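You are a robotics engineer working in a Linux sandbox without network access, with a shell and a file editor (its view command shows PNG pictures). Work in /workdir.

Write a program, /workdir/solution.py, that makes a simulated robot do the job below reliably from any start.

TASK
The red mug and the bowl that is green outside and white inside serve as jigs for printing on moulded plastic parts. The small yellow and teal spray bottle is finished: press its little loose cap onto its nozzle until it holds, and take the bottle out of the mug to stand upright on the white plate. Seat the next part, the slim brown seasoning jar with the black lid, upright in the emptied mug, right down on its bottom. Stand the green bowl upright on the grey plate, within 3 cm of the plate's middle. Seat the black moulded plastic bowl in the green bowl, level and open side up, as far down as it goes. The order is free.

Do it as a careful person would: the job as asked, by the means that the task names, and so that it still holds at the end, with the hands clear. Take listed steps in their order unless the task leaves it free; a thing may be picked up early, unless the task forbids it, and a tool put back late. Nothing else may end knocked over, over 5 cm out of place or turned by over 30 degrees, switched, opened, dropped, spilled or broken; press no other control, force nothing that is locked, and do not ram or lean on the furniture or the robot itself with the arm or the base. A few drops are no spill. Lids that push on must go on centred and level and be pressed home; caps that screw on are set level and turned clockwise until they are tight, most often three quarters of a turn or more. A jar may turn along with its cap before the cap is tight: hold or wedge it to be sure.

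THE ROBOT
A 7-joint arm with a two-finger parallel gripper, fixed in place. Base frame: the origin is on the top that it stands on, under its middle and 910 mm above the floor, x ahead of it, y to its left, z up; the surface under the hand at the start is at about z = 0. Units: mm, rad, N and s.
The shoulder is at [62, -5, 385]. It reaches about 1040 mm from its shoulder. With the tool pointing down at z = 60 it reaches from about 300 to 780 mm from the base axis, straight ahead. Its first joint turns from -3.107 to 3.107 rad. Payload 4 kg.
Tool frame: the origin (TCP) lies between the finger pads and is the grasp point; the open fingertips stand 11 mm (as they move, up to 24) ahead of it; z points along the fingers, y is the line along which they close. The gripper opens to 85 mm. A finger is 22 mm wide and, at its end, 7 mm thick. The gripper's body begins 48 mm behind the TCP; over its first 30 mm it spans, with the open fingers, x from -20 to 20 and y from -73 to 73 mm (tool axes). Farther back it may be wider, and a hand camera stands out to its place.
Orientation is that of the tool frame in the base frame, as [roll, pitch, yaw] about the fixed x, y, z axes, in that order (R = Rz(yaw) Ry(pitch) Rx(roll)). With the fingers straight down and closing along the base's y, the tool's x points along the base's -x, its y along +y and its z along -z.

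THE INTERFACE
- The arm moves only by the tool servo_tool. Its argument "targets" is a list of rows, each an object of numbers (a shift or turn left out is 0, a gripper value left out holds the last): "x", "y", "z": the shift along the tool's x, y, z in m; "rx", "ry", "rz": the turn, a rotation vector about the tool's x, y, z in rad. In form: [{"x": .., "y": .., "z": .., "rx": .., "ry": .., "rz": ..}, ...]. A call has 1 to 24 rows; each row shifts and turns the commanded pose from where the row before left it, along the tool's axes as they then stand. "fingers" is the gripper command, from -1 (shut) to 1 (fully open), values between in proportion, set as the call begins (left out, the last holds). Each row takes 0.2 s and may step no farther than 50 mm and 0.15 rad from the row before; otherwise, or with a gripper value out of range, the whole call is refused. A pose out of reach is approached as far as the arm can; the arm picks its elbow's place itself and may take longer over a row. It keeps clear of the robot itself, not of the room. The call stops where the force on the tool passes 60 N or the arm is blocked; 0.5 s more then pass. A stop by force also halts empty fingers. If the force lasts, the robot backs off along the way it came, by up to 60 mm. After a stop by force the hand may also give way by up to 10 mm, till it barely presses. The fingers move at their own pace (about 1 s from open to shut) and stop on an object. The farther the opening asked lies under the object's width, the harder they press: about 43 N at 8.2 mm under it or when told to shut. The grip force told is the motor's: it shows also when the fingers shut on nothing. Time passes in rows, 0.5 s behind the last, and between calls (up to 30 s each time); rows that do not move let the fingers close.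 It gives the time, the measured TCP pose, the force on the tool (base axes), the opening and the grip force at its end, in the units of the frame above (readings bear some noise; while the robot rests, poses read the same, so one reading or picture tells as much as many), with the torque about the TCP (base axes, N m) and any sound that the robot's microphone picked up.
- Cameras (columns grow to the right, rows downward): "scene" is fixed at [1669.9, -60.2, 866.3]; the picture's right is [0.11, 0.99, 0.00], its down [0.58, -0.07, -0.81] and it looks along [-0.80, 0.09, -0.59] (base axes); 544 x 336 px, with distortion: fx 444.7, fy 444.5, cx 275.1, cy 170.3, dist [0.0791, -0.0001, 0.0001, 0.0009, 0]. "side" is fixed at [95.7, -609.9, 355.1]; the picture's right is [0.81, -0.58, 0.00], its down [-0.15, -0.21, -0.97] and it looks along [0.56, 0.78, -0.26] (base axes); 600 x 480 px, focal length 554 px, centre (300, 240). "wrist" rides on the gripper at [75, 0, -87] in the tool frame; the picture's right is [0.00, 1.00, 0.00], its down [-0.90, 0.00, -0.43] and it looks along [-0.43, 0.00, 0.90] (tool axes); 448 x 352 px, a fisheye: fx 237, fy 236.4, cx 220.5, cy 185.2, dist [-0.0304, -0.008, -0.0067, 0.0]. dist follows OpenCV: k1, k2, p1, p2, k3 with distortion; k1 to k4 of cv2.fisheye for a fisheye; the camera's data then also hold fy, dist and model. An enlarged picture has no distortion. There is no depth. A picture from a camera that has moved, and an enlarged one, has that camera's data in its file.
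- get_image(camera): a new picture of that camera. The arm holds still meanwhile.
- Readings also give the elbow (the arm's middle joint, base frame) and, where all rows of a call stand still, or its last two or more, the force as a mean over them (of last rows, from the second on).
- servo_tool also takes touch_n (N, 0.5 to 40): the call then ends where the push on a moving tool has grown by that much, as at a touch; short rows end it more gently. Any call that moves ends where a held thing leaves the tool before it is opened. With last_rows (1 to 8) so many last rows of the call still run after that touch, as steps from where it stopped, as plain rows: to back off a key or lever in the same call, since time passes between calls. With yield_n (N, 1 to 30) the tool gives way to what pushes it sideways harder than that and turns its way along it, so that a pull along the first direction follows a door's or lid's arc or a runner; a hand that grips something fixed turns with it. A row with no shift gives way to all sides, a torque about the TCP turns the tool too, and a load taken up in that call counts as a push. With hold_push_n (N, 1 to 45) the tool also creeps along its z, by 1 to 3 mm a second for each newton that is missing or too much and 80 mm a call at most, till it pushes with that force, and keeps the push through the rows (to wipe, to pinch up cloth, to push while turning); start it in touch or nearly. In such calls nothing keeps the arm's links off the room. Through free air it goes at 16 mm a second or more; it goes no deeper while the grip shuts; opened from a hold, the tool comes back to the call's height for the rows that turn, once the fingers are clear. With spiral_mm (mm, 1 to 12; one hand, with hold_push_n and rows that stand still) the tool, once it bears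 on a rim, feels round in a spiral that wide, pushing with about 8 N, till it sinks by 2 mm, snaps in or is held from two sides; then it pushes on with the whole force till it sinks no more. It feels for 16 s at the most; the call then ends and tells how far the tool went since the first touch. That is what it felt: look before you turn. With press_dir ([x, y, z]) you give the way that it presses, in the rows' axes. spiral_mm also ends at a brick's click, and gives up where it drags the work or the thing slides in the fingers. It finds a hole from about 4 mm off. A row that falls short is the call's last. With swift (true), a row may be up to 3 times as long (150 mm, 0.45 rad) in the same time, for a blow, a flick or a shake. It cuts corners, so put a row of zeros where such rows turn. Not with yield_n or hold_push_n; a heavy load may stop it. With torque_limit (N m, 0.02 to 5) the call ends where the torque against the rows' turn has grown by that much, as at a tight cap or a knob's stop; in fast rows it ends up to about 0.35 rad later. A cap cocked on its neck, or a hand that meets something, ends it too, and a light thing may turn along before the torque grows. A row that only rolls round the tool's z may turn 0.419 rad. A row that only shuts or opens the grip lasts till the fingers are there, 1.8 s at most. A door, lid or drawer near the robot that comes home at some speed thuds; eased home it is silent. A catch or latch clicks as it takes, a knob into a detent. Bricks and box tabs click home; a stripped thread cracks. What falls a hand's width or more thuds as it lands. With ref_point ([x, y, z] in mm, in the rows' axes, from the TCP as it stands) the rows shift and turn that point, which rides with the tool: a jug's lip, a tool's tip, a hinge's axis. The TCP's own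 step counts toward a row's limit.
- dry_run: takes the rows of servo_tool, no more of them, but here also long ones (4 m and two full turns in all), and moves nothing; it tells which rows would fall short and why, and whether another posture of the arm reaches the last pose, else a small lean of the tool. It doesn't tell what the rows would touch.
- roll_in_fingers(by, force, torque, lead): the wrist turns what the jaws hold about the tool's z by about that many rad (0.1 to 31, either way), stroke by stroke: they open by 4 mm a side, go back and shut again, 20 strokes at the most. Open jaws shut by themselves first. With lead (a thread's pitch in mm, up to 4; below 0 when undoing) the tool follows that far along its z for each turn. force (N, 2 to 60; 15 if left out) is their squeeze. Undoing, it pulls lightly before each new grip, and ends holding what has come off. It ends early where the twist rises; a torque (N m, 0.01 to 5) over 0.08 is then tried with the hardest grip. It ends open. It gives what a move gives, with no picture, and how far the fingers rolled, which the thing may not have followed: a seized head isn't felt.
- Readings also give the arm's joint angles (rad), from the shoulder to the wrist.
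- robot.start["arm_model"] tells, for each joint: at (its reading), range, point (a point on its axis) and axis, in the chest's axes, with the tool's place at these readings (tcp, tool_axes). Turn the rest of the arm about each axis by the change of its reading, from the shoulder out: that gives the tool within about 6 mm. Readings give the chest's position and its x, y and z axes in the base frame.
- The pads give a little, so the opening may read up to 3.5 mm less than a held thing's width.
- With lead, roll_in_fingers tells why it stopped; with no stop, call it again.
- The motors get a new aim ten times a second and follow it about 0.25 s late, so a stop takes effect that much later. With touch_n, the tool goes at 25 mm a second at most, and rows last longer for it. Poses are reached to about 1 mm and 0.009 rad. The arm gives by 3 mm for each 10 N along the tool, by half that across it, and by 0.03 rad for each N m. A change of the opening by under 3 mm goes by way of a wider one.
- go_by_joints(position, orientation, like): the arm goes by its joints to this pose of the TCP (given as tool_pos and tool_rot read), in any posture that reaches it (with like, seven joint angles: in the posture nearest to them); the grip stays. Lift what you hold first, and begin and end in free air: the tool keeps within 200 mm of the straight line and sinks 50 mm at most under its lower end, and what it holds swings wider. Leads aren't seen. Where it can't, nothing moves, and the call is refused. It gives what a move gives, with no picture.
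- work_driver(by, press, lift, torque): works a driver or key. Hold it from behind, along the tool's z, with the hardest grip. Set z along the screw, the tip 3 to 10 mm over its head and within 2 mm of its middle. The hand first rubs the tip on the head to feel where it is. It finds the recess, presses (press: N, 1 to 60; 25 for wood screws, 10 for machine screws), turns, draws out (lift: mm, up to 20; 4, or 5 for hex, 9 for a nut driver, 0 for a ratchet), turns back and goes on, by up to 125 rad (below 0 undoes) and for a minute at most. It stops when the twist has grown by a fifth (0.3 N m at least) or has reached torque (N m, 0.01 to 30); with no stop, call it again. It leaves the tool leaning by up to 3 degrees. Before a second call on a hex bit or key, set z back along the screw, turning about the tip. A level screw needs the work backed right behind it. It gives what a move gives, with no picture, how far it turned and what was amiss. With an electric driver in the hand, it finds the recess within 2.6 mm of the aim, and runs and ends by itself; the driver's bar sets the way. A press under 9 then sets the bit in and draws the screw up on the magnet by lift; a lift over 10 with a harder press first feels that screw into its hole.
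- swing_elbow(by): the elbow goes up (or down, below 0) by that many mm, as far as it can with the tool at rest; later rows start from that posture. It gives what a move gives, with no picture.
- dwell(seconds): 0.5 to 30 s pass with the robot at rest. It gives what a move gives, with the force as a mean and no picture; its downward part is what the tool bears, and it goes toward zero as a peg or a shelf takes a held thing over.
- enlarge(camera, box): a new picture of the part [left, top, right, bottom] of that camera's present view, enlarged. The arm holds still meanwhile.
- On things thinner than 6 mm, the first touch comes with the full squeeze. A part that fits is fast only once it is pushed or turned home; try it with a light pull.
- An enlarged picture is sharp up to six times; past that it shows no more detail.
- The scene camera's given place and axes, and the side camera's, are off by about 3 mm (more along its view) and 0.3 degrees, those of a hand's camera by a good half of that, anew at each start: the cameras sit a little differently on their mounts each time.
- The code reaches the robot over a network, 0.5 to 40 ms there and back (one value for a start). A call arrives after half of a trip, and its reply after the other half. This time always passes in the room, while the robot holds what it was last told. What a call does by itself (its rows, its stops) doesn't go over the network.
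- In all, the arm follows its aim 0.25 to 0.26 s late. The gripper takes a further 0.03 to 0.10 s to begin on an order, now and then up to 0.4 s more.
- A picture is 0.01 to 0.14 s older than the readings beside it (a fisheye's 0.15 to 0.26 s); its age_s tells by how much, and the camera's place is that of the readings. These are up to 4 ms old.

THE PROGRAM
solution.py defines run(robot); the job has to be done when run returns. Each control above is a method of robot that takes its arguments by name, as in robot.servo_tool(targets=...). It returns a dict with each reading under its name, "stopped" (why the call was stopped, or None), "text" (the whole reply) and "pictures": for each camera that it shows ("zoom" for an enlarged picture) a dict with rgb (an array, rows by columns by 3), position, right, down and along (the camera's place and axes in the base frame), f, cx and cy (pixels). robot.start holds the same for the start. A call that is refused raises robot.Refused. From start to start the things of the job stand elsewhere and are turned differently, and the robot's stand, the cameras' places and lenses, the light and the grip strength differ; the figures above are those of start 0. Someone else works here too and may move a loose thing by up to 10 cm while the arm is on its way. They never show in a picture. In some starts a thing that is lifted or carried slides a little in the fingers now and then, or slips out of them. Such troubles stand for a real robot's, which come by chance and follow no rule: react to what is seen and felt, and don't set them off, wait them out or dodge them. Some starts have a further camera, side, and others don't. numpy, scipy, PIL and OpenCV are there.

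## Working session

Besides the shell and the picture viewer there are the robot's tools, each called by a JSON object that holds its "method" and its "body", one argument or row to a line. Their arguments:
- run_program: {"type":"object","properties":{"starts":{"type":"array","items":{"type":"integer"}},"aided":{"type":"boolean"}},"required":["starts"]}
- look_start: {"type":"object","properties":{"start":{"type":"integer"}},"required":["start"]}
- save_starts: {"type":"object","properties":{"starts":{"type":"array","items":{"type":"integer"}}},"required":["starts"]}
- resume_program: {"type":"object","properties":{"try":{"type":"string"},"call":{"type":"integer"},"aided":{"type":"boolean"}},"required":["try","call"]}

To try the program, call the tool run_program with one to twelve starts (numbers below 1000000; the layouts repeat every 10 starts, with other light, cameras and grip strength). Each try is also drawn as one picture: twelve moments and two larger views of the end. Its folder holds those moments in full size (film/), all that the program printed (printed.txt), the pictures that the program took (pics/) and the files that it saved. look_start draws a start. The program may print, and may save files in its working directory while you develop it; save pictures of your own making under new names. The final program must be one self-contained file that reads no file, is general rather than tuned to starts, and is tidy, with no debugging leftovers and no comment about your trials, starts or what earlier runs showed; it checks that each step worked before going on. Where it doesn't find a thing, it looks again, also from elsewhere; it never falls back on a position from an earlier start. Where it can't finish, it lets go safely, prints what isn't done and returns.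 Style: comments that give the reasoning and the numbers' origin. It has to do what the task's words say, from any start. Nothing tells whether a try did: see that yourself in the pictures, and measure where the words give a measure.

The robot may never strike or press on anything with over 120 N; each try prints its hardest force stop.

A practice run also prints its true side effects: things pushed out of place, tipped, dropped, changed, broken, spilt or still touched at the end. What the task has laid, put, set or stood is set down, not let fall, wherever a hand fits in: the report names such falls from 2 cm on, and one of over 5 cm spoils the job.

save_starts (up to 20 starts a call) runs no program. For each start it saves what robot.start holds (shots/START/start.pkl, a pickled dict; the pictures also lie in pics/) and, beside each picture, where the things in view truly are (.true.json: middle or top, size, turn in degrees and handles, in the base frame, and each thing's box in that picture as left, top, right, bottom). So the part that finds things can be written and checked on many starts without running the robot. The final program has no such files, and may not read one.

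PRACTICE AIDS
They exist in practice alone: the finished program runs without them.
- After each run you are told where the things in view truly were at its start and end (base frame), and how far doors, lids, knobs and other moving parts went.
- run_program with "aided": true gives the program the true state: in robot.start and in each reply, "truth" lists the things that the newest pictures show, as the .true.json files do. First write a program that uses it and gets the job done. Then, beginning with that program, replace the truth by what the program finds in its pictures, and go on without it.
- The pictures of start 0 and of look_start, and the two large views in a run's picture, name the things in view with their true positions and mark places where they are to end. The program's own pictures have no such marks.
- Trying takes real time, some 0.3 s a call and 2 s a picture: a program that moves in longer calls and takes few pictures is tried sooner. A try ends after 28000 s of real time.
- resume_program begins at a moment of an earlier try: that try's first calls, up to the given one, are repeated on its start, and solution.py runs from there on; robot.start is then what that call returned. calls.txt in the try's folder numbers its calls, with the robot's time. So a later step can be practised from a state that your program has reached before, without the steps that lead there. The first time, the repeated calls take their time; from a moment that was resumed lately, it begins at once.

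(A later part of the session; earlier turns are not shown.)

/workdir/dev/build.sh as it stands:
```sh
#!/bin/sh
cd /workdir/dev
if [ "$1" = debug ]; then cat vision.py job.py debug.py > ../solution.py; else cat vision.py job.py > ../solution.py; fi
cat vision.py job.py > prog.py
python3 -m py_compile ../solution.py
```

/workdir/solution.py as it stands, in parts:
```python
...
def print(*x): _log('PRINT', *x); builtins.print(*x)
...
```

```bash
cd /workdir; sed -n 300,600p dev/job.py
```

```text
        """The thing that this body stands in or on, if any."""
        holders = (self.things.get(kind) for kind in SEATS.get(body.kind, ()))
        return next((holder for holder in holders if holder and apart(body, holder) < .5 * holder.shape.radius), None)

    def seat(self, kind, holder):
        """The thing as it would stand in the middle of its holder."""
        return Body(kind, self.things[holder].foot + SEATS[kind][holder] * UP)

    def rested(self, body):
        """The body upright on what lies under it; one picture tells its height poorly."""
        holder = self.holder_of(body)
        level = self.seat(body.kind, holder.kind).foot[2] if holder else 0.
        return Body(body.kind, np.append(body.middle[:2], level))

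    def measure(self, old, views):
        """Fits a body at rest to the pictures."""
        body = fit(views, self.rested(old), self.others(old.kind), FLAT, reach=7.)
        return self.or_askew(body, [old if old.tilt > LEVEL else body], views)

    def or_askew(self, upright, guesses, views):
        """The upright body, unless it is a bowl and a tilted one near a guess matches clearly better.
        About half of that must be in sight: a scrap of outline can be matched with any tilt."""
        best, others = upright, self.others(upright.kind)
        for guess in guesses if "bowl" in upright.kind else ():
            body = fit(views, guess, others, FLAT + [3 * UP], [(.1, 0, 0), (0, .1, 0)], guess.top, 10.)
            # Where the black bowl is wedged in the other, a third of its outline is black on black.
            least = .5 if body.kind == "black bowl" and self.holder_of(body) else SURE
            if (body.tilt > LEVEL and body.score > max(least, upright.score + .05, best.score)
                    and max(judge(view, body, others)[1] for view in views) > .45):
                best = body
        return best

    def search(self, kind, views, middle, reach):
        """The best match for the thing within reach of the middle, on the table or in a holder."""
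        regions, seats = [(0., middle, reach)], []
        for holder in set(SEATS.get(kind, ())) & set(self.things):
            seats.append(self.seat(kind, holder))
            regions.append((seats[-1].foot[2], seats[-1].foot, .5 * SHAPES[holder].radius))
        spotted = []
        for view in views:
            for level, *region in [] if view.enlarged else regions:
                spotted += [body for body in spot(view, kind, level, *region, 5)
                            if abs(self.rested(body).foot[2] - level) < 2
                            and not any(clash(body, other) for other in self.things.values() if other.kind != kind)
                            and all(apart(body, old) > 5 for old in spotted)]
        found = sorted((fit(views, body, self.others(kind), FLAT) for body in spotted), key=lambda body: -body.score)
        best = found[0] if found else Body(kind, np.append(middle[:2], 0.))
        if best.score < SURE:
            # A bowl that leans on a plate's rim tilts by some 0.4 rad, one wedged in the other by twice that.
            leans = [(body, .4 * way) for body in found[:3] + seats for way in COMPASS[::6]]
            leans += [(seat, .75 * way) for seat in seats for way in COMPASS[::3]]
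            best = self.or_askew(best, [body.moved(10 * UP, turn(lean), body.top) for body, lean in leans], views)
        return best if best.score > SHAPES[kind].least or best.tilt > LEVEL else None

    def recognise(self, kind, views):
        """The thing measured anew, where it was last seen or where it has been moved to, or None."""
        body = self.measure(self.things[kind], views)
        if body.score < SURE:
            better = self.search(kind, views, body.foot, STRAYED)
            if better and better.score > body.score + .1:
                return better
        return body if body.score > STILL_THERE else None

    def survey(self, kinds):
        """Finds the things from high up. What is not found is sought from other places too."""
        views = []
        for outlooks in OUTLOOKS:
            for place, bearing, lean in outlooks:
                self.travel(np.array(place, float), pointing_down(bearing, lean))
                views += self.arm.look()
            missing = []
            for kind in kinds:
                body = kind in self.things and self.recognise(kind, views) or self.search(kind, views, *WORKSPACE)
                if body:
                    self.things[kind] = body
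                    self.homes.setdefault(kind, body)
                else:
                    missing.append(kind)
            # A holder that shows too little of itself is vouched for by what is found seated in it.
            holders = [self.holder_of(self.things[kind]) for kind in kinds if kind not in missing]
            kinds = [kind for kind in missing if not any(holder and holder.kind == kind for holder in holders)]
            if not kinds:
                return
        for kind in kinds:
            self.things.pop(kind, None)

    def still_at(self, kind, views, within):
        """Measures a thing anew and tells whether it is that near to where it was thought to be.
        If the pictures do not show it, the hand goes to look for it from elsewhere."""
        old, body = self.things[kind], self.recognise(kind, views)
        if body:
            self.things[kind] = body
            return apart(body, old) < within
        self.survey([kind])
        if kind not in self.things:
            raise Trouble("the %s is nowhere to be seen" % kind)
        return False

    def notice_changes(self, views, busy):
        """Follows up the other things in plain sight, so that the ways keep clear of them."""
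        for kind, old in list(self.things.items()):
            if kind != busy and judge(views[0], old, self.others(kind))[1] > .7:
                body = self.recognise(kind, views[:1])
                if body and apart(body, old) > 10:
                    self.things[kind] = body

    def measure_held(self, views):
        """Measures how the thing sits in the fingers. It may have slid along the pads or turned a
        little; each mm of a supposed slide must be paid for with a better match."""
        x, y, z = self.arm.axes.T
        grip, known = GRIPS[self.held.kind], self.carried()
        turns, pads = [grip.play[0] * x, grip.play[1] * y], self.arm.place + grip.ahead * z

        def slide(body):
            return body.at(grip.height) - known.at(grip.height)

        fits = [fit(views, known.moved(shift), [], [4 * x, y, 4 * z], turns, pads)
                for shift in (0 * x, 7 * x, -7 * x, 7 * z, -7 * z)]
        body = max(fits, key=lambda body: body.score - .004 * np.linalg.norm(slide(body)))
        if not grip.radius and abs(slide(body) @ z) < 2:
            # Depth from size is good to 2 mm only, and its error would pass into the sideways place.
            body = fit(views, body.moved(-(slide(body) @ z) * z), [], [4 * x, y], turns, pads)
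        if body.kind == "black bowl" and angle_between(body.axis, known.axis) < LEVEL:
            # Unless it has clearly turned, the pads keep this thin wall truer than a picture can tell.
            body = fit(views, known.moved(body.top - known.top), [], [4 * x, y, 4 * z])
        if body.score < STILL_THERE:
            raise Trouble("the %s has slipped too far in the fingers" % body.kind)
        self.hold(body)

    def true_up_camera(self):
        """The gripped cap stands on the table, midway between the pads. How far the pictures put it
        from there tells how far the hand camera is off its told place, in depth and sideways."""
        arm = self.arm
        views, body = arm.look(self.carried()), self.carried()
        level, across, error = body.foot[2], arm.axes[:, 1], np.zeros(3)
        for _ in range(3):
            seen = fit(views, body, [], 4 * np.eye(3))
            step = along_sight(seen, views[0].eye, level - seen.foot[2])
            step += ((arm.place - seen.foot - step) @ across) * across
            body, error = seen.moved(step), error + step
            for view in views:
                view.eye = view.eye + step
        # The camera is told to be off by about 2 mm; four times that is a false match.
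        if seen.score > STILL_THERE and np.linalg.norm(error) < 8:
            arm.mount_error += error @ arm.axes
            self.hold(body)

    # -- Moving --

    def clear_height(self, place, axes):
        """The least height of the TCP at which the hand and its load pass over that spot."""
        point = np.append(place[:2], 0.)
        middles, radii = hand_balls(point, axes, self.arm.opening)
        lows, height = middles[:, 2] - radii - 15, CRUISE
        if self.held:
            # A load may slide by 10 mm, and a wide one may sag by 0.2 rad.
            load = self.held.moved(point, axes)
            ends = np.array([load.foot, load.top])
            middles, radii = np.vstack([middles, ends]), np.append(radii, [load.shape.radius] * 2)
            lows = np.append(lows, ends[:, 2] - load.shape.radius * (np.sin(load.tilt) + .2) - 20)
            height = 10 - lows.min()
        for body in self.things.values():
            near = np.linalg.norm((middles - body.foot)[:, :2], axis=1) < radii + body.shape.girths.max() + 20
            if near.any():
                height = max(height, body.top[2] - lows[near].min())
        return height

    def rise(self, place, axes):
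        """Goes up to the height that passes over all things on the way to the pose, and gives it."""
        arm = self.arm
        height = max(self.clear_height(*pose) for pose in arm.way(place, axes))
        top = reachable(arm.place, height, arm.axes)
        if arm.place[2] < top[2] - 3:
            arm.move(top)
        return height

    def travel(self, place, axes):
        """Goes up, across and down to the pose."""
        arm = self.arm
        top = reachable(place, max(self.rise(place, axes), place[2]), axes)
        # Far out the hand owes its reach to its lean, and has to draw in to swing round.
        lack = -min(spare_reach(*pose) for pose in arm.way(top, axes))
        if lack > 2:
            inward = 1.5 * lack * heading(bearing_of(SHOULDER - place))
            for stop in ((arm.place + inward, arm.axes), (top + inward, axes), (top, axes)):
                top = reachable(stop[0], max(self.rise(*stop), stop[0][2]), stop[1])
                arm.move(top, stop[1])
        else:
            arm.move(top, axes)
        if place[2] < top[2] - 3:
            arm.move(place, axes)

    def widen_room(self):
        """Cupboards hang over the back of the worktop and clutter stands there. The wrist keeps
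        within the hull of the robot and the places where the things of the job have stood."""
        for body in self.things.values():
            self.room = np.maximum(self.room, COMPASS @ body.foot + body.shape.radius)

    def obstacles(self, body):
        """The things that the hand must keep clear of while it works at this body."""
        holder = self.holder_of(body)
        return [other for other in self.things.values() if other.kind != body.kind and other is not holder]

    # -- Taking hold --

    def best_grip(self, body, side, pitch, shunned=None):
        """The cheapest radial direction for a grip of that style on the body, with its cost."""
        grip, obstacles = GRIPS[body.kind], self.obstacles(body)
        swing = -side * np.pi / 2 if grip.radius else 0.
        costs = np.array([awkwardness(*grip.pose(body, out, side, pitch), grip.opening, obstacles, self.room, swing)
                          for out in COMPASS])
        if body.tilt > LEVEL:
            # Where a bowl lies askew, its rim is free on the high side.
            costs += 25 * (1 + COMPASS @ body.axis / np.sin(body.tilt))
        if shunned is not None:
            costs += 60 * abs(COMPASS @ shunned)
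        return costs.min(), COMPASS[costs.argmin()]

    def plan_grip(self, body, goal, shunned):
        """The grip that is easiest both where the body stands and at its goal."""
        self.widen_room()
        options = []
        for side in (-1, 1) if GRIPS[body.kind].radius else (1,):
            # A pitch about the pads gains reach. Past 0.6 rad the load hides much of its holder, so
            # that is kept for a bowl that lies askew and takes up some of the pitch itself.
            for pitch in (0., .2, -.2, .4, -.4, .6, -.6) + (.8, 1.) * int(body.tilt > LEVEL):
                here, out = self.best_grip(body, side, pitch, shunned)
                there = self.best_grip(goal, side, pitch)[0]
                if max(here, there) < 100:
                    options.append((here + there + 40 * abs(pitch), (out, side, pitch)))
        if not options:
            raise Trouble("the hand cannot get at the %s" % body.kind)
        return min(options, key=lambda option: option[0])[1]

    def approach(self, kind, style):
        """Brings the open fingers round the thing, with a look from high up, from close by and at
        the end. Gives False, with the hand clear, if the thing has been moved meanwhile."""
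        arm, grip = self.arm, GRIPS[kind]
        place, axes = grip.pose(self.things[kind], *style)
        hover = place - STAND_OFF * axes[:, 2]
        self.travel(np.append(hover[:2], max(hover[2], CRUISE)), axes)
        arm.fingers(grip.opening)
        views = arm.look()
        self.notice_changes(views, kind)
        if not self.still_at(kind, views, 20):
            return False
        # The close look is taken with the fingertips 15 mm short of the thing's top.
        back = (SHAPES[kind].height - grip.height + fingertip(grip.opening) - grip.ahead + 15) * axes[:, 2]
        arm.move(grip.pose(self.things[kind], *style)[0] - back, axes)
        if not self.still_at(kind, arm.look(self.things[kind]), 10):
            return False
        place, axes = grip.pose(self.things[kind], *style)
        arm.move(place - back, axes, within=1.5)
        if not arm.stroke(place, axes, 5., touch=6):
            body = self.measure(self.things[kind], arm.look())
            if body.score > STILL_THERE and apart(body, self.things[kind]) < 6:
                arm.move(place, axes, within=1.2)
                return True
        arm.move(place - STAND_OFF * axes[:, 2], axes)
        return False

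    def pick(self, goal):
        """Grips a thing in a way that also suits setting it down as the goal shows it."""
        arm, kind, grip = self.arm, goal.kind, GRIPS[goal.kind]
        shunned = None
        for _ in range(5):
            style = self.plan_grip(self.things[kind], goal, shunned)
            if not self.approach(kind, style):
                continue
            arm.fingers(0)
            if grip.fits(arm.opening):
                self.seated.discard(kind)
                self.origin = arm.place, arm.axes
                self.hold(self.things.pop(kind))
                self.swing = -style[1] * np.pi / 2 if grip.radius else 0.
                return
            shunned = style[0]
            self.let_go(grip)
        # What was seen may have been something else, so the thing is to be sought afresh.
        del self.things[kind]
        raise Trouble("no sound grip on the %s" % kind)

    def let_go(self, grip):
        """Opens in two stages, so that the thing is free before the fingers go fast, and backs off."""
        arm = self.arm
        self.held = None
        arm.fingers(min(arm.opening + 8, grip.opening))
        arm.fingers(grip.opening)
        arm.move(arm.place - STAND_OFF * arm.axes[:, 2])

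    # -- Setting down --

    def upright_at(self, foot, axes):
        """The tool's pose, near these axes, that stands the held thing upright with its foot there."""
        axis = axes @ self.held.axis
        hinge = np.cross(axis, UP)
        axes = turn(hinge * angle_between(axis, UP) / (np.linalg.norm(hinge) + 1e-12)) @ axes
        return foot - axes @ self.held.foot, axes

    def plan_setting(self, goal):
        """The easiest turn of the hand, about the vertical, for standing the held thing at its goal."""
```

```bash
cd /workdir; sed -n 600,852p dev/job.py
```

```text
        """The easiest turn of the hand, about the vertical, for standing the held thing at its goal."""
        self.widen_room()
        obstacles, opening = self.obstacles(goal), GRIPS[goal.kind].opening
        poses = [self.upright_at(goal.foot, turn(bearing_of(way) * UP) @ self.arm.axes) for way in COMPASS]
        costs = [awkwardness(place, axes, opening, obstacles, self.room, self.swing) for place, axes in poses]
        if min(costs) > 100:
            raise Trouble("no room for the hand where the %s is to go" % goal.kind)
        return poses[int(np.argmin(costs))][1]

    def bring_over(self, holder, gap):
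        """Brings the held thing upright over its holder, that gap above its top. Both are measured
        there, last thing, since one may have slid and the other may have been moved."""
        arm, kind = self.arm, self.held.kind
        lift = SHAPES[holder].height + gap
        # A wide thing hides its holder, which is therefore measured from one side first.
        aside = min(2.4 * self.held.shape.radius, 130.) if self.held.shape.radius > 25 else 0.
        for _ in range(4):
            axes = self.plan_setting(self.seat(kind, holder))
            if aside:
                place, axes = self.upright_at(self.things[holder].foot + (lift + 20) * UP, axes)
                spots = [place - back * heading(bearing_of(axes[:, 0])) for back in np.linspace(aside, 0, 6)]
                spots = [np.append(spot[:2], max(spot[2], self.clear_height(spot, axes))) for spot in spots]
                self.travel(next((spot for spot in spots if spare_reach(spot, axes) > 5), spots[-1]), axes)
                views = arm.look(self.things[holder])
                self.measure_held(views)
                self.notice_changes(views, holder)
                if not self.still_at(holder, views, 20):
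                    continue
            self.travel(*self.upright_at(self.things[holder].foot + lift * UP, axes))
            views = arm.look(self.things[holder], self.carried())
            self.measure_held(views)
            if aside:
                # What little shows of the holder now, if anything, only confirms the better measurement.
                old = self.things[holder]
                body, share = self.measure(old, views), judge(views[0], old, self.others(holder))[1]
                if share < .22 or body.score > STILL_THERE and apart(body, old) < 7:
                    return
            elif self.still_at(holder, views, 8):
                return
        raise Trouble("the %s does not stay in one place" % holder)

    def set_down(self, foot, entry):
        """Lowers the held thing from entry mm above its place until it stands, and lets go there.
        Gives False, with the thing lifted again, if it came to rest too high."""
        arm, kind = self.arm, self.held.kind
        arm.move(*self.upright_at(foot + entry * UP, arm.axes), within=1.)
        # A slide may have put the height in doubt by 10 mm; the last of the way is felt slowly.
        if not arm.lower(entry - 12, 4, 5.) and not arm.lower(28, 4, 1.5):
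            raise Trouble("the %s meets no ground" % kind)
        body = self.carried()
        if body.foot[2] > foot[2] + 13:
            arm.move(arm.place + (entry + foot[2] - body.foot[2]) * UP)
            return False
        if kind == "black bowl":
            # The green bowl keeps this one at the slant at which it is let go, so a late slide is made up for.
            self.measure_held(arm.look(body))
            if self.carried().tilt > LEVEL:
                arm.move(arm.place + 15 * UP)
                arm.move(*self.upright_at(foot + 12 * UP, arm.axes), within=1.)
                arm.lower(28, 4, 1.5)
        self.things[kind] = self.rested(self.carried())
        self.seated.add(kind)
        self.let_go(GRIPS[kind])
        return True

    def inspect(self, kind):
        """Measures a thing that has been let go, and makes sure that the bottle still has its cap."""
        views = self.arm.look(self.things[kind])
        if self.still_at(kind, views, STRAYED) and kind == "capped bottle":
            bare = fit(views, Body("bottle", self.things[kind].foot), self.others(kind), FLAT)
            if bare.score > self.things[kind].score + .1:
                self.name_bottle("bottle")
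                raise Trouble("the cap is off the bottle")

    def name_bottle(self, kind):
        self.things[kind] = Body(kind, self.things.pop(self.bottle).foot)
        self.bottle = kind

    # -- The steps --

    def take_up(self, goal):
        """Grips and lifts a thing. Only what has come up straight is taken across the others."""
        self.pick(goal)
        self.rise(*self.upright_at(goal.foot, self.plan_setting(goal)))
        self.measure_held(self.arm.look(self.carried()))
        if not GRIPS[goal.kind].fits(self.arm.opening):
            raise Trouble("the %s hangs crooked in the fingers" % goal.kind)

    def transfer(self, kind, holder):
        """Takes a thing and seats it in the middle of its holder."""
        self.take_up(self.seat(kind, holder))
        for _ in range(3):
            self.bring_over(holder, 18.)
            if any(step[0] == holder for step in self.due_steps()):
                return self.set_aside()
            if self.set_down(self.seat(kind, holder).foot, SHAPES[holder].height + 12 - SEATS[kind][holder]):
                return self.inspect(kind)
        raise Trouble("the %s does not go down into the %s" % (kind, holder))

    def set_aside(self):
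        """Stands the held thing where it was first found, so that its holder can be put in place.
        The last 80 mm are felt, in case something has been moved there."""
        home = self.homes[self.held.kind]
        self.travel(*self.upright_at(home.foot + 80 * UP, self.plan_setting(home)))
        self.measure_held(self.arm.look(self.carried()))
        if not self.set_down(home.foot, 80.):
            raise Trouble("the %s does not go down in its old place" % home.kind)
        self.inspect(home.kind)

    def over_nozzle(self):
        """Whether the held cap is well down over the nozzle, of whose 9 mm it slides over 7 freely."""
        cap, bottle = self.carried(), self.things.get("bottle")
        return bool(bottle) and apart(cap, bottle) < 6 and cap.foot[2] < bottle.top[2] - 4

    def feel_onto_nozzle(self, spread):
        """Lowers the held cap over the nozzle. It has 0.6 mm of play there, no more than the arm's
        own scatter, and the bottle stands too loosely to be rubbed on. So where the cap's edge lands
        on the nozzle it is lifted and tried again, along a sunflower spiral of that spread."""
        arm, tip = self.arm, self.things["bottle"].top
        axes = self.upright_at(tip, arm.axes)[1]
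        for k in range(10):
            arm.move(*self.upright_at(tip + spread * np.sqrt(k) * heading(2.4 * k) + 5 * UP, axes))
            arm.lower(20, 3, 1.)
            if self.over_nozzle():
                return True
            # The nozzle's top tells the cap's height in the fingers better than the picture did.
            cap = self.carried()
            if 1 < abs(tip[2] - cap.foot[2]) < 8:
                self.hold(cap.moved(along_sight(cap, arm.place + arm.axes @ EYE, tip[2] - cap.foot[2])))
        return False

    def cap_bottle(self):
        """Presses the cap onto the nozzle, and tries it with a light pull."""
        arm = self.arm
        unloaded = arm.borne()
        self.pick(self.seat("cap", "bottle"))
        if not self.over_nozzle():
            self.true_up_camera()
        # The snap takes about 10 N.
        for spread, push in ((.25, 20), (.4, 20), (.3, 28), (.55, 28)):
            if not self.over_nozzle():
                # From 35 mm above, the camera sees the whole nozzle past the cap.
                self.bring_over("bottle", 35.)
                if not self.feel_onto_nozzle(spread):
                    continue
            clear = arm.place + 12 * UP
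            arm.lower(20, push, 1.)
            # A cap that holds takes the bottle (2 N) up with it; one that does not comes clear.
            arm.move(clear, within=2.)
            if arm.borne() - unloaded > 1.:
                arm.lower(24, 4, 1.5)
                self.let_go(GRIPS["cap"])
                self.name_bottle("capped bottle")
                return self.inspect(self.bottle)
        raise Trouble("the cap does not hold on the nozzle")

    # -- The whole --

    def kinds(self):
        """All things, each holder before what may stand in it."""
        loose = ["white plate", "grey plate", "green bowl", "black bowl", "mug", self.bottle, "jar"]
        return loose + ["cap"] * (self.bottle == "bottle")

    def open_steps(self):
        """What still has to go where, going by the latest measurements. The jar, which tips easily,
        is safe in the mug before the bowls are handled beside its place."""
        steps = [("cap", "bottle")] * (self.bottle == "bottle")
        for kind, holder in ((self.bottle, "white plate"), ("jar", "mug"),
                             ("green bowl", "grey plate"), ("black bowl", "green bowl")):
            body, base = self.things.get(kind), self.things.get(holder)
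            in_place = body and base and apart(body, base) < LEEWAY[holder] and body.tilt < LEVEL
            if not (in_place and kind in self.seated):
                steps.append((kind, holder))
        return steps

    def content(self, kind):
        """What stands in or on a thing, if anything. A cap on the nozzle does not count."""
        return next((body.kind for body in self.things.values()
                     if body.kind != "cap" and self.holder_of(body) is self.things[kind]), None)

    def due_steps(self):
        """The open steps, of five tries each, whose things have been found and whose holder is free."""
        return [(kind, holder) for kind, holder in self.open_steps()
                if self.tries[kind, holder] < 5 and {kind, holder, self.bottle} <= set(self.things)
                and self.content(holder) in (None, kind)]

    def put_back(self):
        """Lowers the held thing till it meets something: where it came from or, failing that, here."""
        arm, (place, axes) = self.arm, self.origin
        # It may hang lower than was measured, a bowl that has swung down by as much as its radius.
        self.hold(self.carried().moved(-self.held.shape.radius * UP))
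        try:
            if np.linalg.norm((arm.place - place)[:2]) > 8:
                self.travel(np.append(place[:2], self.clear_height(place, axes)), axes)
        except self.troubles as trouble:
            print("On the way back:", trouble)
        if arm.loaded:
            arm.lower(arm.place[2] - place[2] + 20, 4, 3.)

    def empty_hand(self):
        """Sets down what is in the fingers, if anything, and takes the hand clear."""
        arm = self.arm
        if self.held and self.held.kind == "cap" and self.over_nozzle():
            # A cap on the nozzle stays there: it might take the bottle along.
            self.things["cap"] = self.seat("cap", "bottle")
        elif self.held and arm.loaded:
            self.put_back()
        if self.held:
            self.let_go(GRIPS[self.held.kind])
        elif arm.place[2] < CRUISE:
            arm.move(arm.place - min(STAND_OFF, CRUISE - arm.place[2]) * arm.axes[:, 2])

    def take_stock(self):
        """Empties the hand and looks at everything anew. Tells whether that could be done."""
        for _ in range(3):
            try:
                self.empty_hand()
                self.survey(self.kinds())
                return True
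            except self.troubles as trouble:
                print("Trouble:", trouble)
        return False

    def work(self):
        """Works off the steps that are due, till there is trouble or none is left."""
        while self.due_steps():
            kind, holder = self.due_steps()[0]
            self.tries[kind, holder] += 1
            if kind == "cap":
                self.cap_bottle()
            elif self.content(kind):
                self.take_up(self.homes[self.content(kind)])
                self.set_aside()
            else:
                self.transfer(kind, holder)

    def run(self):
        """Takes stock and works, till a survey shows nothing more that can be done."""
        try:
            self.arm.unfold()
        except self.troubles as trouble:
            print("Trouble:", trouble)
        while self.take_stock() and self.due_steps():
            try:
                self.work()
            except self.troubles as trouble:
                print("Trouble:", trouble)
        for kind, holder in self.open_steps():
            print("Not done: seating the %s in or on the %s." % (kind, holder))


def run(robot):
    Job(robot).run()
```

```bash
cd /workdir; sh dev/build.sh; awk 'length>120' solution.py | wc -l; python3 -m pyflakes solution.py 2>&1 | head; python3 - <<'E'
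import re,ast
s=open('/workdir/solution.py').read()
t=ast.parse(s)
names=[n.name for n in ast.walk(t) if isinstance(n,(ast.FunctionDef,ast.ClassDef))]+[x.id for n in t.body if isinstance(n,ast.Assign) for x in n.targets if isinstance(x,ast.Name)]
for n in names:
    if len(re.findall(r'\b'+n+r'\b',s))<2: print('unused',n)
E
grep -n -i -E "truth|open\(|pickle|debug|trial|start [0-9]|earlier" solution.py; md5sum solution.py; cp solution.py dev/sol_036.py
```

```text
0
python3.13: No module named pyflakes
c940c0b5b38a652fb65d0be2f39e614a  solution.py
```

{"method": "run_program", "body": {
  "starts": [220,221,222,223,224,225,226,227,228,229],
  "aided": false
}}

```text
start 220: the program ran to its end; ended at 335 s after 248 calls; force stops 0; side effects: none; picture: runs/036_start220/film.png
truly, at the start (base frame, mm): throat spray bottle middle [680.0, -70.0, 83.0], turned 0.0 degrees; small serving plate middle [464.0, -74.0, 13.0], turned 4.0 degrees; seasoning jar middle [582.0, 88.0, 63.0], turned 87.0 degrees; mug middle [680.0, -88.0, 48.0], turned -90.0 degrees; cereal bowl middle [850.0, 150.0, 34.0], turned 0.0 degrees; side plate middle [840.0, -40.0, 10.0], turned 0.0 degrees; black plastic bowl middle [712.0, 257.0, 30.0], turned 0.0 degrees; seasoning jar flip lid middle [582.0, 88.0, 130.0], turned to -0.0 degrees (shut 0.0, open 150.0); clear salad tub middle [310.0, 267.0, 43.0], turned 95.0 degrees; spinach leaf middle [340.0, 263.0, 8.0], turned 90.0 degrees; spinach leaf middle [278.0, 196.0, 9.0], turned 21.0 degrees; bag of shredded cheese middle [494.0, 388.0, 54.0]
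truly, at the end (base frame, mm): throat spray bottle middle [466.0, -73.0, 82.0], turned 0.0 degrees; small serving plate middle [464.0, -74.0, 13.0], turned 4.0 degrees; seasoning jar middle [683.0, -72.0, 70.0], turned 67.0 degrees; mug middle [680.0, -88.0, 48.0], turned -90.0 degrees; cereal bowl middle [837.0, -36.0, 40.0], turned -52.0 degrees; side plate middle [840.0, -40.0, 10.0], turned 0.0 degrees; black plastic bowl middle [836.0, -37.0, 64.0], turned -59.0 degrees; lid middle [466.0, -73.0, 166.0], turned -119.0 degrees; seasoning jar flip lid middle [683.0, -72.0, 137.0], turned to -0.0 degrees (shut 0.0, open 150.0); spinach leaf middle [340.0, 263.0, 8.0], turned 90.0 degrees; clear salad tub middle [310.0, 267.0, 43.0], turned 95.0 degrees; spinach leaf middle [278.0, 196.0, 9.0], turned 21.0 degrees; bag of shredded cheese middle [494.0, 388.0, 54.0]; crumpled clear bag middle [628.0, 387.0, 41.0]
truly, parts that move: seasoning jar flip lid turns from 0 (shut) to 150 (open) degrees: -0 at the start, -0 to 0.1 on the way, -0 at the end; salt canister spout turns from 0 (shut) to 60 (open) degrees: -0 at the start, -0 to -0 on the way, -0 at the end; egg carton lid turns from 0 (shut) to 165 (open) degrees: 6.9 at the start, 6.9 to 6.9 on the way, 6.9 at the end
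Trouble: no sound grip on the black bowl

start 221: the program ran to its end; ended at 253 s after 207 calls; force stops 0; side effects: none; picture: runs/036_start221/film.png
truly, at the start (base frame, mm): throat spray bottle middle [680.0, -20.0, 83.0], turned 0.0 degrees; small serving plate middle [499.0, -11.0, 13.0], turned -99.0 degrees; seasoning jar middle [528.0, 200.0, 63.0], turned -132.0 degrees; mug middle [680.0, -38.0, 48.0], turned -90.0 degrees; cereal bowl middle [850.0, 200.0, 34.0], turned 0.0 degrees; side plate middle [840.0, 10.0, 10.0], turned 0.0 degrees; black plastic bowl middle [712.0, 307.0, 30.0], turned 0.0 degrees; seasoning jar flip lid middle [528.0, 200.0, 130.0], turned to -0.0 degrees (shut 0.0, open 150.0); bag of shredded cheese middle [494.0, 438.0, 54.0]; clear salad tub middle [310.0, 317.0, 43.0], turned 95.0 degrees; spinach leaf middle [340.0, 313.0, 8.0], turned 90.0 degrees; short pepper oil bottle middle [319.0, 606.0, 126.0], turned 50.0 degrees; spinach leaf middle [288.0, 398.0, 9.0], turned 160.0 degrees; spinach leaf middle [278.0, 246.0, 9.0], turned 21.0 degrees; crumpled clear bag middle [628.0, 437.0, 41.0]; wide herb oil bottle middle [439.0, 659.0, 129.0], turned 50.0 degrees
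truly, at the end (base frame, mm): throat spray bottle middle [498.0, -11.0, 82.0], turned 0.0 degrees; small serving plate middle [499.0, -11.0, 13.0], turned -98.0 degrees; seasoning jar middle [680.0, -22.0, 70.0], turned 118.0 degrees; mug middle [680.0, -38.0, 48.0], turned -90.0 degrees; cereal bowl middle [840.0, 14.0, 40.0], turned -51.0 degrees; side plate middle [840.0, 10.0, 10.0], turned 0.0 degrees; black plastic bowl middle [840.0, 14.0, 64.0], turned -60.0 degrees; lid middle [498.0, -11.0, 166.0], turned -79.0 degrees; seasoning jar flip lid middle [680.0, -22.0, 137.0], turned to -0.0 degrees (shut 0.0, open 150.0); spinach leaf middle [278.0, 246.0, 9.0], turned 21.0 degrees; spinach leaf middle [340.0, 313.0, 8.0], turned 90.0 degrees; clear salad tub middle [310.0, 317.0, 43.0], turned 95.0 degrees
truly, parts that move: seasoning jar flip lid turns from 0 (shut) to 150 (open) degrees: -0 at the start, -0 to -0 on the way, -0 at the end; salt canister spout turns from 0 (shut) to 60 (open) degrees: -0 at the start, -0 to -0 on the way, -0 at the end; egg carton lid turns from 0 (shut) to 165 (open) degrees: 6.9 at the start, 6.9 to 6.9 on the way, 6.9 at the end

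start 222: the program ran to its end; ended at 280 s after 210 calls; force stops 0; side effects: none; picture: runs/036_start222/film.png
truly, at the start (base frame, mm): throat spray bottle middle [730.0, -20.0, 83.0], turned 0.0 degrees; small serving plate middle [335.0, -17.0, 13.0], turned -172.0 degrees; seasoning jar middle [604.0, 231.0, 63.0], turned -104.0 degrees; mug middle [730.0, -38.0, 48.0], turned -90.0 degrees; cereal bowl middle [900.0, 200.0, 34.0], turned 0.0 degrees; side plate middle [890.0, 10.0, 10.0], turned 0.0 degrees; black plastic bowl middle [762.0, 307.0, 30.0], turned 0.0 degrees; seasoning jar flip lid middle [604.0, 231.0, 130.0], turned to -0.0 degrees (shut 0.0, open 150.0)
truly, at the end (base frame, mm): throat spray bottle middle [339.0, -15.0, 82.0], turned 0.0 degrees; small serving plate middle [335.0, -17.0, 13.0], turned -171.0 degrees; seasoning jar middle [731.0, -20.0, 70.0], turned -123.0 degrees; mug middle [730.0, -38.0, 48.0], turned -90.0 degrees; cereal bowl middle [894.0, 14.0, 40.0], turned -51.0 degrees; side plate middle [890.0, 10.0, 10.0], turned 0.0 degrees; black plastic bowl middle [894.0, 14.0, 64.0], turned -48.0 degrees; lid middle [339.0, -15.0, 166.0], turned -80.0 degrees; seasoning jar flip lid middle [730.0, -20.0, 137.0], turned to -0.0 degrees (shut 0.0, open 150.0); spinach leaf middle [328.0, 246.0, 9.0], turned 21.0 degrees
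truly, parts that move: seasoning jar flip lid turns from 0 (shut) to 150 (open) degrees: -0 at the start, -0 to -0 on the way, -0 at the end; salt canister spout turns from 0 (shut) to 60 (open) degrees: -0 at the start, -0 to -0 on the way, -0 at the end; egg carton lid turns from 0 (shut) to 165 (open) degrees: 6.9 at the start, 6.9 to 6.9 on the way, 6.9 at the end

start 223: the program ran to its end; ended at 264 s after 214 calls; force stops 0; side effects: none; picture: runs/036_start223/film.png
truly, at the start (base frame, mm): throat spray bottle middle [680.0, -70.0, 83.0], turned 0.0 degrees; small serving plate middle [475.0, -20.0, 13.0], turned -91.0 degrees; seasoning jar middle [542.0, 189.0, 63.0], turned -143.0 degrees; mug middle [680.0, -88.0, 48.0], turned -90.0 degrees; cereal bowl middle [850.0, 150.0, 34.0], turned 0.0 degrees; side plate middle [849.0, -79.0, 10.0], turned 90.0 degrees; black plastic bowl middle [712.0, 257.0, 30.0], turned 0.0 degrees; seasoning jar flip lid middle [542.0, 189.0, 130.0], turned to -0.0 degrees (shut 0.0, open 150.0); lid middle [670.0, 50.0, 16.0], turned 0.0 degrees
truly, at the end (base frame, mm): throat spray bottle middle [476.0, -21.0, 82.0], turned 10.0 degrees; small serving plate middle [475.0, -20.0, 13.0], turned -91.0 degrees; seasoning jar middle [682.0, -71.0, 70.0], turned 97.0 degrees; mug middle [680.0, -88.0, 48.0], turned -90.0 degrees; cereal bowl middle [847.0, -77.0, 40.0], turned -62.0 degrees; side plate middle [849.0, -79.0, 10.0], turned 90.0 degrees; black plastic bowl middle [847.0, -77.0, 64.0], turned -68.0 degrees; lid middle [476.0, -21.0, 166.0], turned -79.0 degrees; seasoning jar flip lid middle [682.0, -71.0, 137.0], turned to -0.0 degrees (shut 0.0, open 150.0);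 spinach leaf middle [340.0, 263.0, 8.0], turned 90.0 degrees; clear salad tub middle [310.0, 267.0, 43.0], turned 95.0 degrees; bag of shredded cheese middle [494.0, 388.0, 54.0]; spinach leaf middle [278.0, 196.0, 9.0], turned 21.0 degrees; crumpled clear bag middle [628.0, 387.0, 41.0]
truly, parts that move: seasoning jar flip lid turns from 0 (shut) to 150 (open) degrees: -0 at the start, -0 to 0.1 on the way, -0 at the end; salt canister spout turns from 0 (shut) to 60 (open) degrees: -0 at the start, -0 to -0 on the way, -0 at the end; egg carton lid turns from 0 (shut) to 165 (open) degrees: 6.9 at the start, 6.9 to 6.9 on the way, 6.9 at the end

start 224: the program ran to its end; ended at 271 s after 218 calls; force stops 0; side effects: none; picture: runs/036_start224/film.png
truly, at the start (base frame, mm): throat spray bottle middle [630.0, -20.0, 83.0], turned 0.0 degrees; small serving plate middle [452.0, -18.0, 13.0], turned -180.0 degrees; seasoning jar middle [500.0, 175.0, 63.0], turned -167.0 degrees; mug middle [630.0, -38.0, 48.0], turned -90.0 degrees; cereal bowl middle [800.0, 200.0, 34.0], turned 0.0 degrees; side plate middle [790.0, 10.0, 10.0], turned 0.0 degrees; black plastic bowl middle [662.0, 307.0, 30.0], turned 0.0 degrees; seasoning jar flip lid middle [500.0, 175.0, 130.0], turned to -0.0 degrees (shut 0.0, open 150.0); lid middle [620.0, 100.0, 16.0], turned 0.0 degrees
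truly, at the end (base frame, mm): throat spray bottle middle [452.0, -19.0, 82.0], turned 0.0 degrees; small serving plate middle [452.0, -18.0, 13.0], turned -180.0 degrees; seasoning jar middle [630.0, -21.0, 70.0], turned 84.0 degrees; mug middle [630.0, -38.0, 48.0], turned -90.0 degrees; cereal bowl middle [791.0, 12.0, 40.0], turned -51.0 degrees; side plate middle [790.0, 10.0, 10.0], turned 0.0 degrees; black plastic bowl middle [791.0, 12.0, 64.0], turned -58.0 degrees; lid middle [452.0, -19.0, 166.0], turned -79.0 degrees; seasoning jar flip lid middle [630.0, -21.0, 137.0], turned to 0.0 degrees (shut 0.0, open 150.0); salt canister spout middle [830.0, 329.0, 137.0], turned to -0.0 degrees (shut 0.0, open 60.0)
truly, parts that move: seasoning jar flip lid turns from 0 (shut) to 150 (open) degrees: -0 at the start, -0 to -0 on the way, 0 at the end; salt canister spout turns from 0 (shut) to 60 (open) degrees: -0 at the start, -0 to -0 on the way, -0 at the end; egg carton lid turns from 0 (shut) to 165 (open) degrees: 6.9 at the start, 6.9 to 6.9 on the way, 6.9 at the end

start 225: the program ran to its end; ended at 365 s after 271 calls; force stops 0; side effects: none; picture: runs/036_start225/film.png
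truly, at the start (base frame, mm): throat spray bottle middle [680.0, -20.0, 83.0], turned 0.0 degrees; small serving plate middle [409.0, 10.0, 13.0], turned 73.0 degrees; seasoning jar middle [503.0, 263.0, 63.0], turned -59.0 degrees; mug middle [680.0, -38.0, 48.0], turned -90.0 degrees; cereal bowl middle [850.0, 200.0, 34.0], turned 0.0 degrees; side plate middle [840.0, 10.0, 10.0], turned 0.0 degrees; black plastic bowl middle [712.0, 307.0, 30.0], turned 0.0 degrees
truly, at the end (base frame, mm): throat spray bottle middle [410.0, 10.0, 82.0], turned 0.0 degrees; small serving plate middle [409.0, 10.0, 13.0], turned 73.0 degrees; seasoning jar middle [684.0, -19.0, 70.0], turned -88.0 degrees; mug middle [680.0, -38.0, 48.0], turned -90.0 degrees; cereal bowl middle [837.0, 15.0, 40.0], turned 3.0 degrees; side plate middle [840.0, 10.0, 10.0], turned 0.0 degrees; black plastic bowl middle [837.0, 15.0, 64.0], turned -57.0 degrees; lid middle [410.0, 10.0, 166.0], turned -78.0 degrees; seasoning jar flip lid middle [684.0, -19.0, 137.0], turned to -0.0 degrees (shut 0.0, open 150.0); spinach leaf middle [278.0, 246.0, 9.0], turned 21.0 degrees
truly, parts that move: seasoning jar flip lid turns from 0 (shut) to 150 (open) degrees: -0 at the start, -0 to -0 on the way, -0 at the end; salt canister spout turns from 0 (shut) to 60 (open) degrees: -0 at the start, -0 to -0 on the way, -0 at the end; egg carton lid turns from 0 (shut) to 165 (open) degrees: 6.9 at the start, 6.9 to 6.9 on the way, 6.9 at the end
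Trouble: the thing left the fingers

start 226: the program ran to its end; ended at 244 s after 200 calls; force stops 0; side effects: none; picture: runs/036_start226/film.png
truly, at the start (base frame, mm): throat spray bottle middle [730.0, -20.0, 83.0], turned 0.0 degrees; small serving plate middle [361.0, 8.0, 13.0], turned -170.0 degrees; seasoning jar middle [542.0, 266.0, 63.0], turned -110.0 degrees; mug middle [730.0, -38.0, 48.0], turned -90.0 degrees; cereal bowl middle [900.0, 200.0, 34.0], turned 0.0 degrees; side plate middle [890.0, 10.0, 10.0], turned 0.0 degrees; black plastic bowl middle [716.0, 263.0, 30.0], turned 89.0 degrees
truly, at the end (base frame, mm): throat spray bottle middle [361.0, 7.0, 82.0], turned 0.0 degrees; small serving plate middle [361.0, 8.0, 13.0], turned -170.0 degrees; seasoning jar middle [733.0, -23.0, 70.0], turned -140.0 degrees; mug middle [730.0, -38.0, 48.0], turned -90.0 degrees; cereal bowl middle [892.0, 11.0, 40.0], turned -50.0 degrees; side plate middle [890.0, 10.0, 10.0], turned 0.0 degrees; black plastic bowl middle [892.0, 11.0, 64.0], turned 35.0 degrees; lid middle [361.0, 7.0, 166.0], turned -79.0 degrees; seasoning jar flip lid middle [733.0, -23.0, 137.0], turned to 0.0 degrees (shut 0.0, open 150.0); spinach leaf middle [328.0, 246.0, 9.0], turned 21.0 degrees; clear salad tub middle [360.0, 317.0, 43.0], turned 95.0 degrees; spinach leaf middle [390.0, 313.0, 8.0], turned 90.0 degrees
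truly, parts that move: seasoning jar flip lid turns from 0 (shut) to 150 (open) degrees: -0 at the start, -0 to -0 on the way, 0 at the end; salt canister spout turns from 0 (shut) to 60 (open) degrees: -0 at the start, -0 to -0 on the way, -0 at the end

start 227: the program ran to its end; ended at 299 s after 248 calls; force stops 0; side effects: none; picture: runs/036_start227/film.png
truly, at the start (base frame, mm): throat spray bottle middle [680.0, -20.0, 83.0], turned 0.0 degrees; small serving plate middle [442.0, 39.0, 13.0], turned 92.0 degrees; seasoning jar middle [536.0, 235.0, 63.0], turned -150.0 degrees; mug middle [680.0, -38.0, 48.0], turned -90.0 degrees; cereal bowl middle [850.0, 200.0, 34.0], turned 0.0 degrees; side plate middle [840.0, 10.0, 10.0], turned 0.0 degrees; black plastic bowl middle [712.0, 307.0, 30.0], turned 0.0 degrees
truly, at the end (base frame, mm): throat spray bottle middle [444.0, 39.0, 82.0], turned 10.0 degrees; small serving plate middle [442.0, 39.0, 13.0], turned 92.0 degrees; seasoning jar middle [685.0, -19.0, 70.0], turned -89.0 degrees; mug middle [680.0, -38.0, 48.0], turned -90.0 degrees; cereal bowl middle [841.0, 10.0, 40.0], turned -55.0 degrees; side plate middle [840.0, 10.0, 10.0], turned 0.0 degrees; black plastic bowl middle [841.0, 10.0, 64.0], turned -54.0 degrees; lid middle [444.0, 39.0, 166.0], turned -69.0 degrees; seasoning jar flip lid middle [684.0, -19.0, 137.0], turned to 0.0 degrees (shut 0.0, open 150.0); spinach leaf middle [278.0, 246.0, 9.0], turned 21.0 degrees; spinach leaf middle [340.0, 313.0, 8.0], turned 90.0 degrees; clear salad tub middle [310.0, 317.0, 43.0], turned 95.0 degrees
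truly, parts that move: seasoning jar flip lid turns from 0 (shut) to 150 (open) degrees: -0 at the start, -0 to -0 on the way, 0 at the end; salt canister spout turns from 0 (shut) to 60 (open) degrees: -0 at the start, -0 to -0 on the way, -0 at the end; egg carton lid turns from 0 (shut) to 165 (open) degrees: 6.9 at the start, 6.9 to 6.9 on the way, 6.9 at the end
Trouble: the thing left the fingers

start 228: the program ran to its end; ended at 235 s after 198 calls; force stops 0; side effects: none; picture: runs/036_start228/film.png
truly, at the start (base frame, mm): throat spray bottle middle [680.0, -20.0, 83.0], turned 0.0 degrees; small serving plate middle [510.0, 10.0, 13.0], turned 0.0 degrees; seasoning jar middle [531.0, 176.0, 63.0], turned 128.0 degrees; mug middle [680.0, -38.0, 48.0], turned -90.0 degrees; cereal bowl middle [850.0, 200.0, 34.0], turned 0.0 degrees; side plate middle [840.0, 10.0, 10.0], turned 0.0 degrees; black plastic bowl middle [712.0, 307.0, 30.0], turned 0.0 degrees; seasoning jar flip lid middle [531.0, 176.0, 130.0], turned to -0.0 degrees (shut 0.0, open 150.0); lid middle [670.0, 100.0, 16.0], turned 0.0 degrees
truly, at the end (base frame, mm): throat spray bottle middle [511.0, 12.0, 82.0], turned 0.0 degrees; small serving plate middle [510.0, 10.0, 13.0], turned 0.0 degrees; seasoning jar middle [683.0, -22.0, 70.0], turned 104.0 degrees; mug middle [680.0, -38.0, 48.0], turned -90.0 degrees; cereal bowl middle [841.0, 13.0, 40.0], turned -50.0 degrees; side plate middle [840.0, 10.0, 10.0], turned 0.0 degrees; black plastic bowl middle [840.0, 12.0, 64.0], turned -55.0 degrees; lid middle [511.0, 12.0, 166.0], turned -79.0 degrees; seasoning jar flip lid middle [683.0, -22.0, 137.0], turned to 0.0 degrees (shut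 0.0, open 150.0); spinach leaf middle [278.0, 246.0, 9.0], turned 21.0 degrees; spinach leaf middle [340.0, 313.0, 8.0], turned 90.0 degrees; clear salad tub middle [310.0, 317.0, 43.0], turned 95.0 degrees
truly, parts that move: seasoning jar flip lid turns from 0 (shut) to 150 (open) degrees: -0 at the start, -0 to 0.1 on the way, 0 at the end; salt canister spout turns from 0 (shut) to 60 (open) degrees: -0 at the start, -0 to -0 on the way, -0 at the end; egg carton lid turns from 0 (shut) to 165 (open) degrees: 6.9 at the start, 6.9 to 6.9 on the way, 6.9 at the end

start 229: the program ran to its end; ended at 241 s after 193 calls; force stops 0; side effects: none; picture: runs/036_start229/film.png
truly, at the start (base frame, mm): throat spray bottle middle [730.0, -20.0, 83.0], turned 0.0 degrees; small serving plate middle [494.0, 1.0, 13.0], turned -177.0 degrees; seasoning jar middle [544.0, 177.0, 63.0], turned 126.0 degrees; mug middle [730.0, -38.0, 48.0], turned -90.0 degrees; cereal bowl middle [900.0, 200.0, 34.0], turned 0.0 degrees; side plate middle [890.0, 10.0, 10.0], turned 0.0 degrees; black plastic bowl middle [719.0, 253.0, 30.0], turned 4.0 degrees; seasoning jar flip lid middle [544.0, 177.0, 130.0], turned to -0.0 degrees (shut 0.0, open 150.0)
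truly, at the end (base frame, mm): throat spray bottle middle [493.0, 1.0, 82.0], turned 0.0 degrees; small serving plate middle [494.0, 1.0, 13.0], turned -177.0 degrees; seasoning jar middle [730.0, -21.0, 70.0], turned 106.0 degrees; mug middle [730.0, -38.0, 48.0], turned -90.0 degrees; cereal bowl middle [890.0, 12.0, 40.0], turned -58.0 degrees; side plate middle [890.0, 10.0, 10.0], turned 0.0 degrees; black plastic bowl middle [890.0, 11.0, 64.0], turned -44.0 degrees; lid middle [493.0, 1.0, 166.0], turned -80.0 degrees; seasoning jar flip lid middle [730.0, -21.0, 137.0], turned to 0.0 degrees (shut 0.0, open 150.0); spinach leaf middle [328.0, 246.0, 9.0], turned 21.0 degrees; clear salad tub middle [360.0, 317.0, 43.0], turned 95.0 degrees; spinach leaf middle [390.0, 313.0, 8.0], turned 90.0 degrees
truly, parts that move: seasoning jar flip lid turns from 0 (shut) to 150 (open) degrees: -0 at the start, -0 to 0.1 on the way, 0 at the end; salt canister spout turns from 0 (shut) to 60 (open) degrees: -0 at the start, -0 to -0 on the way, -0 at the end
```

View /workdir/runs/036_start220/film.png

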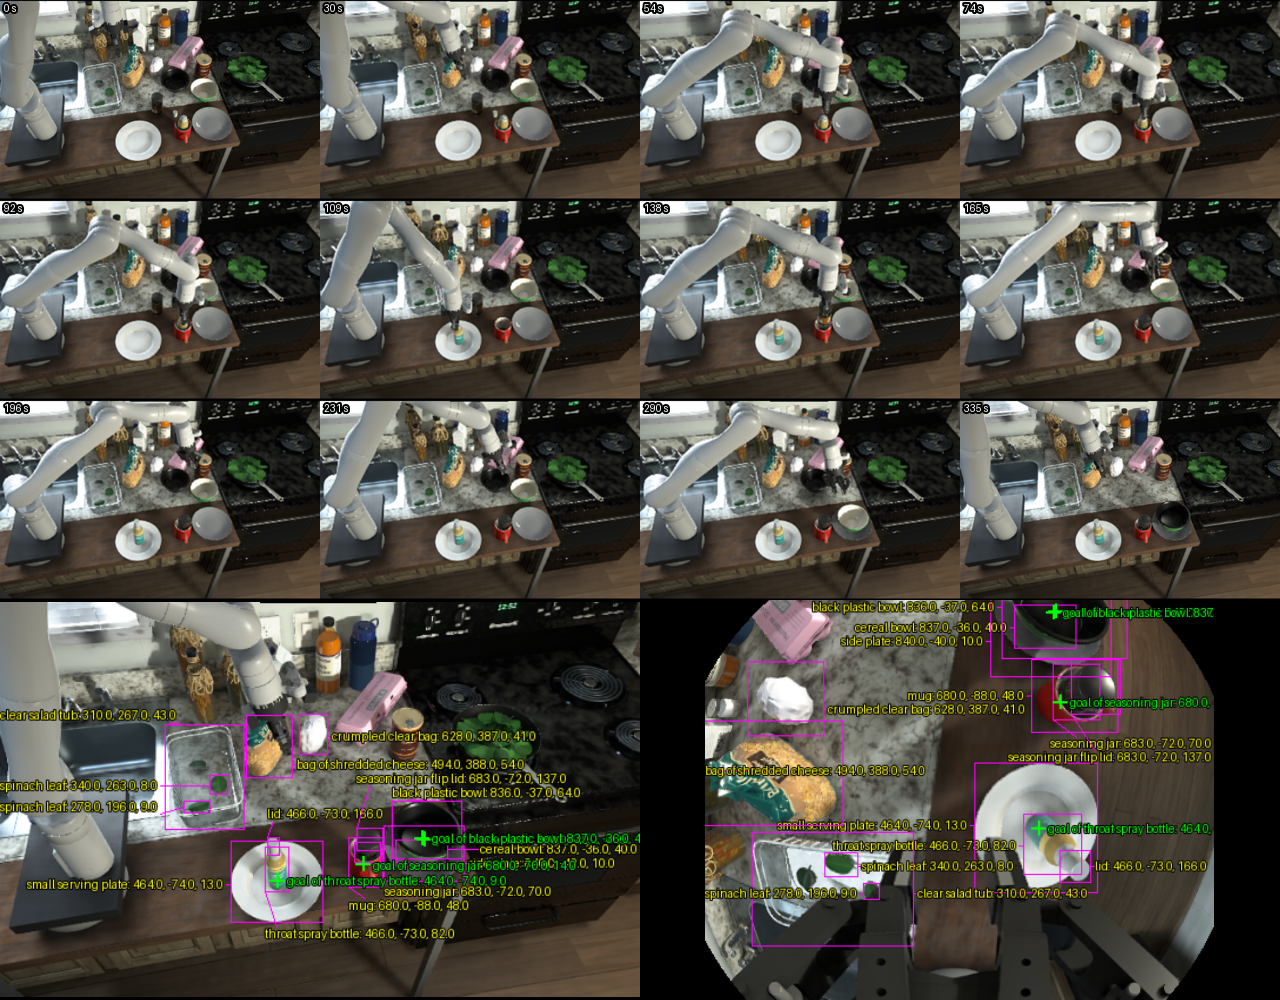

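```bash
cd /workdir; sed -n 150,248p runs/036_start220/calls.txt | cut -c1-150; cat dev/off.py
```

```text
150 211.1 s get_image
151 214.9 s servo_tool
152 216.0 s dwell
153 216.0 s get_image
154 219.5 s servo_tool
155 221.3 s servo_tool
156 222.3 s dwell
157 222.3 s get_image
158 223.6 s servo_tool
159 224.8 s servo_tool
160 225.7 s servo_tool
161 226.8 s servo_tool
162 227.8 s servo_tool
163 228.8 s servo_tool
164 229.6 s servo_tool
165 231.4 s servo_tool
166 232.4 s dwell
167 232.4 s get_image
168 234.5 s servo_tool
169 235.5 s dwell
170 235.5 s get_image
171 245.3 s servo_tool
172 246.2 s servo_tool
173 247.2 s dwell
174 247.3 s get_image
175 248.9 s servo_tool
176 250.0 s dwell
177 250.0 s get_image
178 250.1 s enlarge
179 258.1 s servo_tool
180 260.3 s servo_tool
181 261.3 s dwell
182 261.4 s get_image
183 262.4 s servo_tool
184 263.7 s servo_tool
185 265.9 s servo_tool
186 266.9 s dwell
187 266.9 s get_image
188 268.3 s servo_tool
189 270.5 s servo_tool
190 271.5 s dwell
191 271.6 s get_image
192 273.7 s servo_tool
193 275.1 s servo_tool
194 276.7 s servo_tool
195 277.7 s dwell
196 277.7 s get_image
197 279.1 s servo_tool
198 280.3 s servo_tool
199 283.0 s servo_tool
200 284.0 s servo_tool
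201 284.9 s servo_tool
202 286.0 s servo_tool
203 287.1 s dwell
204 287.1 s get_image
205 287.1 s enlarge
206 289.9 s servo_tool
207 292.5 s servo_tool
208 293.5 s servo_tool
209 294.5 s dwell
210 294.5 s get_image
211 296.2 s servo_tool
212 297.2 s dwell
213 297.2 s get_image
214 298.2 s servo_tool
215 300.0 s servo_tool
216 301.0 s dwell
217 301.1 s get_image
218 302.1 s servo_tool
219 303.4 s servo_tool
220 304.9 s servo_tool
221 305.9 s dwell
222 305.9 s get_image
223 307.4 s servo_tool
224 310.0 s servo_tool
225 311.0 s dwell
226 311.0 s get_image
227 313.1 s servo_tool
228 314.2 s servo_tool
229 315.3 s dwell
230 315.3 s get_image
231 316.6 s servo_tool
232 318.7 s servo_tool
233 321.9 s servo_tool
234 322.9 s dwell
235 322.9 s get_image
236 324.1 s servo_tool
237 325.3 s servo_tool
238 326.2 s servo_tool
239 327.2 s dwell
240 327.3 s get_image
241 327.4 s enlarge
242 328.6 s servo_tool
243 330.9 s servo_tool
244 331.9 s dwell
245 331.9 s get_image
246 333.9 s servo_tool
247 334.9 s dwell
248 335.0 s get_image
import sys,glob,json,cv2,numpy as np
sys.path.insert(0,'/workdir/dev')
import prog as P
from prog import *
np.set_printoptions(precision=1,suppress=True,linewidth=200)
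CAM=np.column_stack([[0,1,0],unit(np.array([-.9,0,-.43])),unit(np.array([-.43,0,.9]))])
def pic(run,n):
    f=sorted(glob.glob(f'/workdir/runs/{run}/pics/{n:03d}_*.png'))
    if not f: return None
    j=json.load(open(f[0][:-3]+'json')); j['rgb']=cv2.imread(f[0])[...,::-1].copy(); return j
def views(run,n,opening):
    j=pic(run,n); A=np.column_stack([j['right'],j['down'],j['along']])@CAM.T
    hand=(np.array(j['position'])-A@EYE,A,opening); w=View(j,hand); z=pic(run,n+1)
    return [w]+([View(z,hand,w)] if z and z.get('model')!='fisheye' else [])
def d(b): return None if b is None else '%s %s tilt %.1f dir %s sc %.2f'%(b.kind,b.foot,np.degrees(b.tilt),np.round(b.axis[:2]*57.3,1),b.score)
def job(things):
    j=Job.__new__(Job); j.things={k:Body(k,v) for k,v in things.items()}; j.held=None; j.seated=set(j.things); j.bottle='capped bottle'; return j
```

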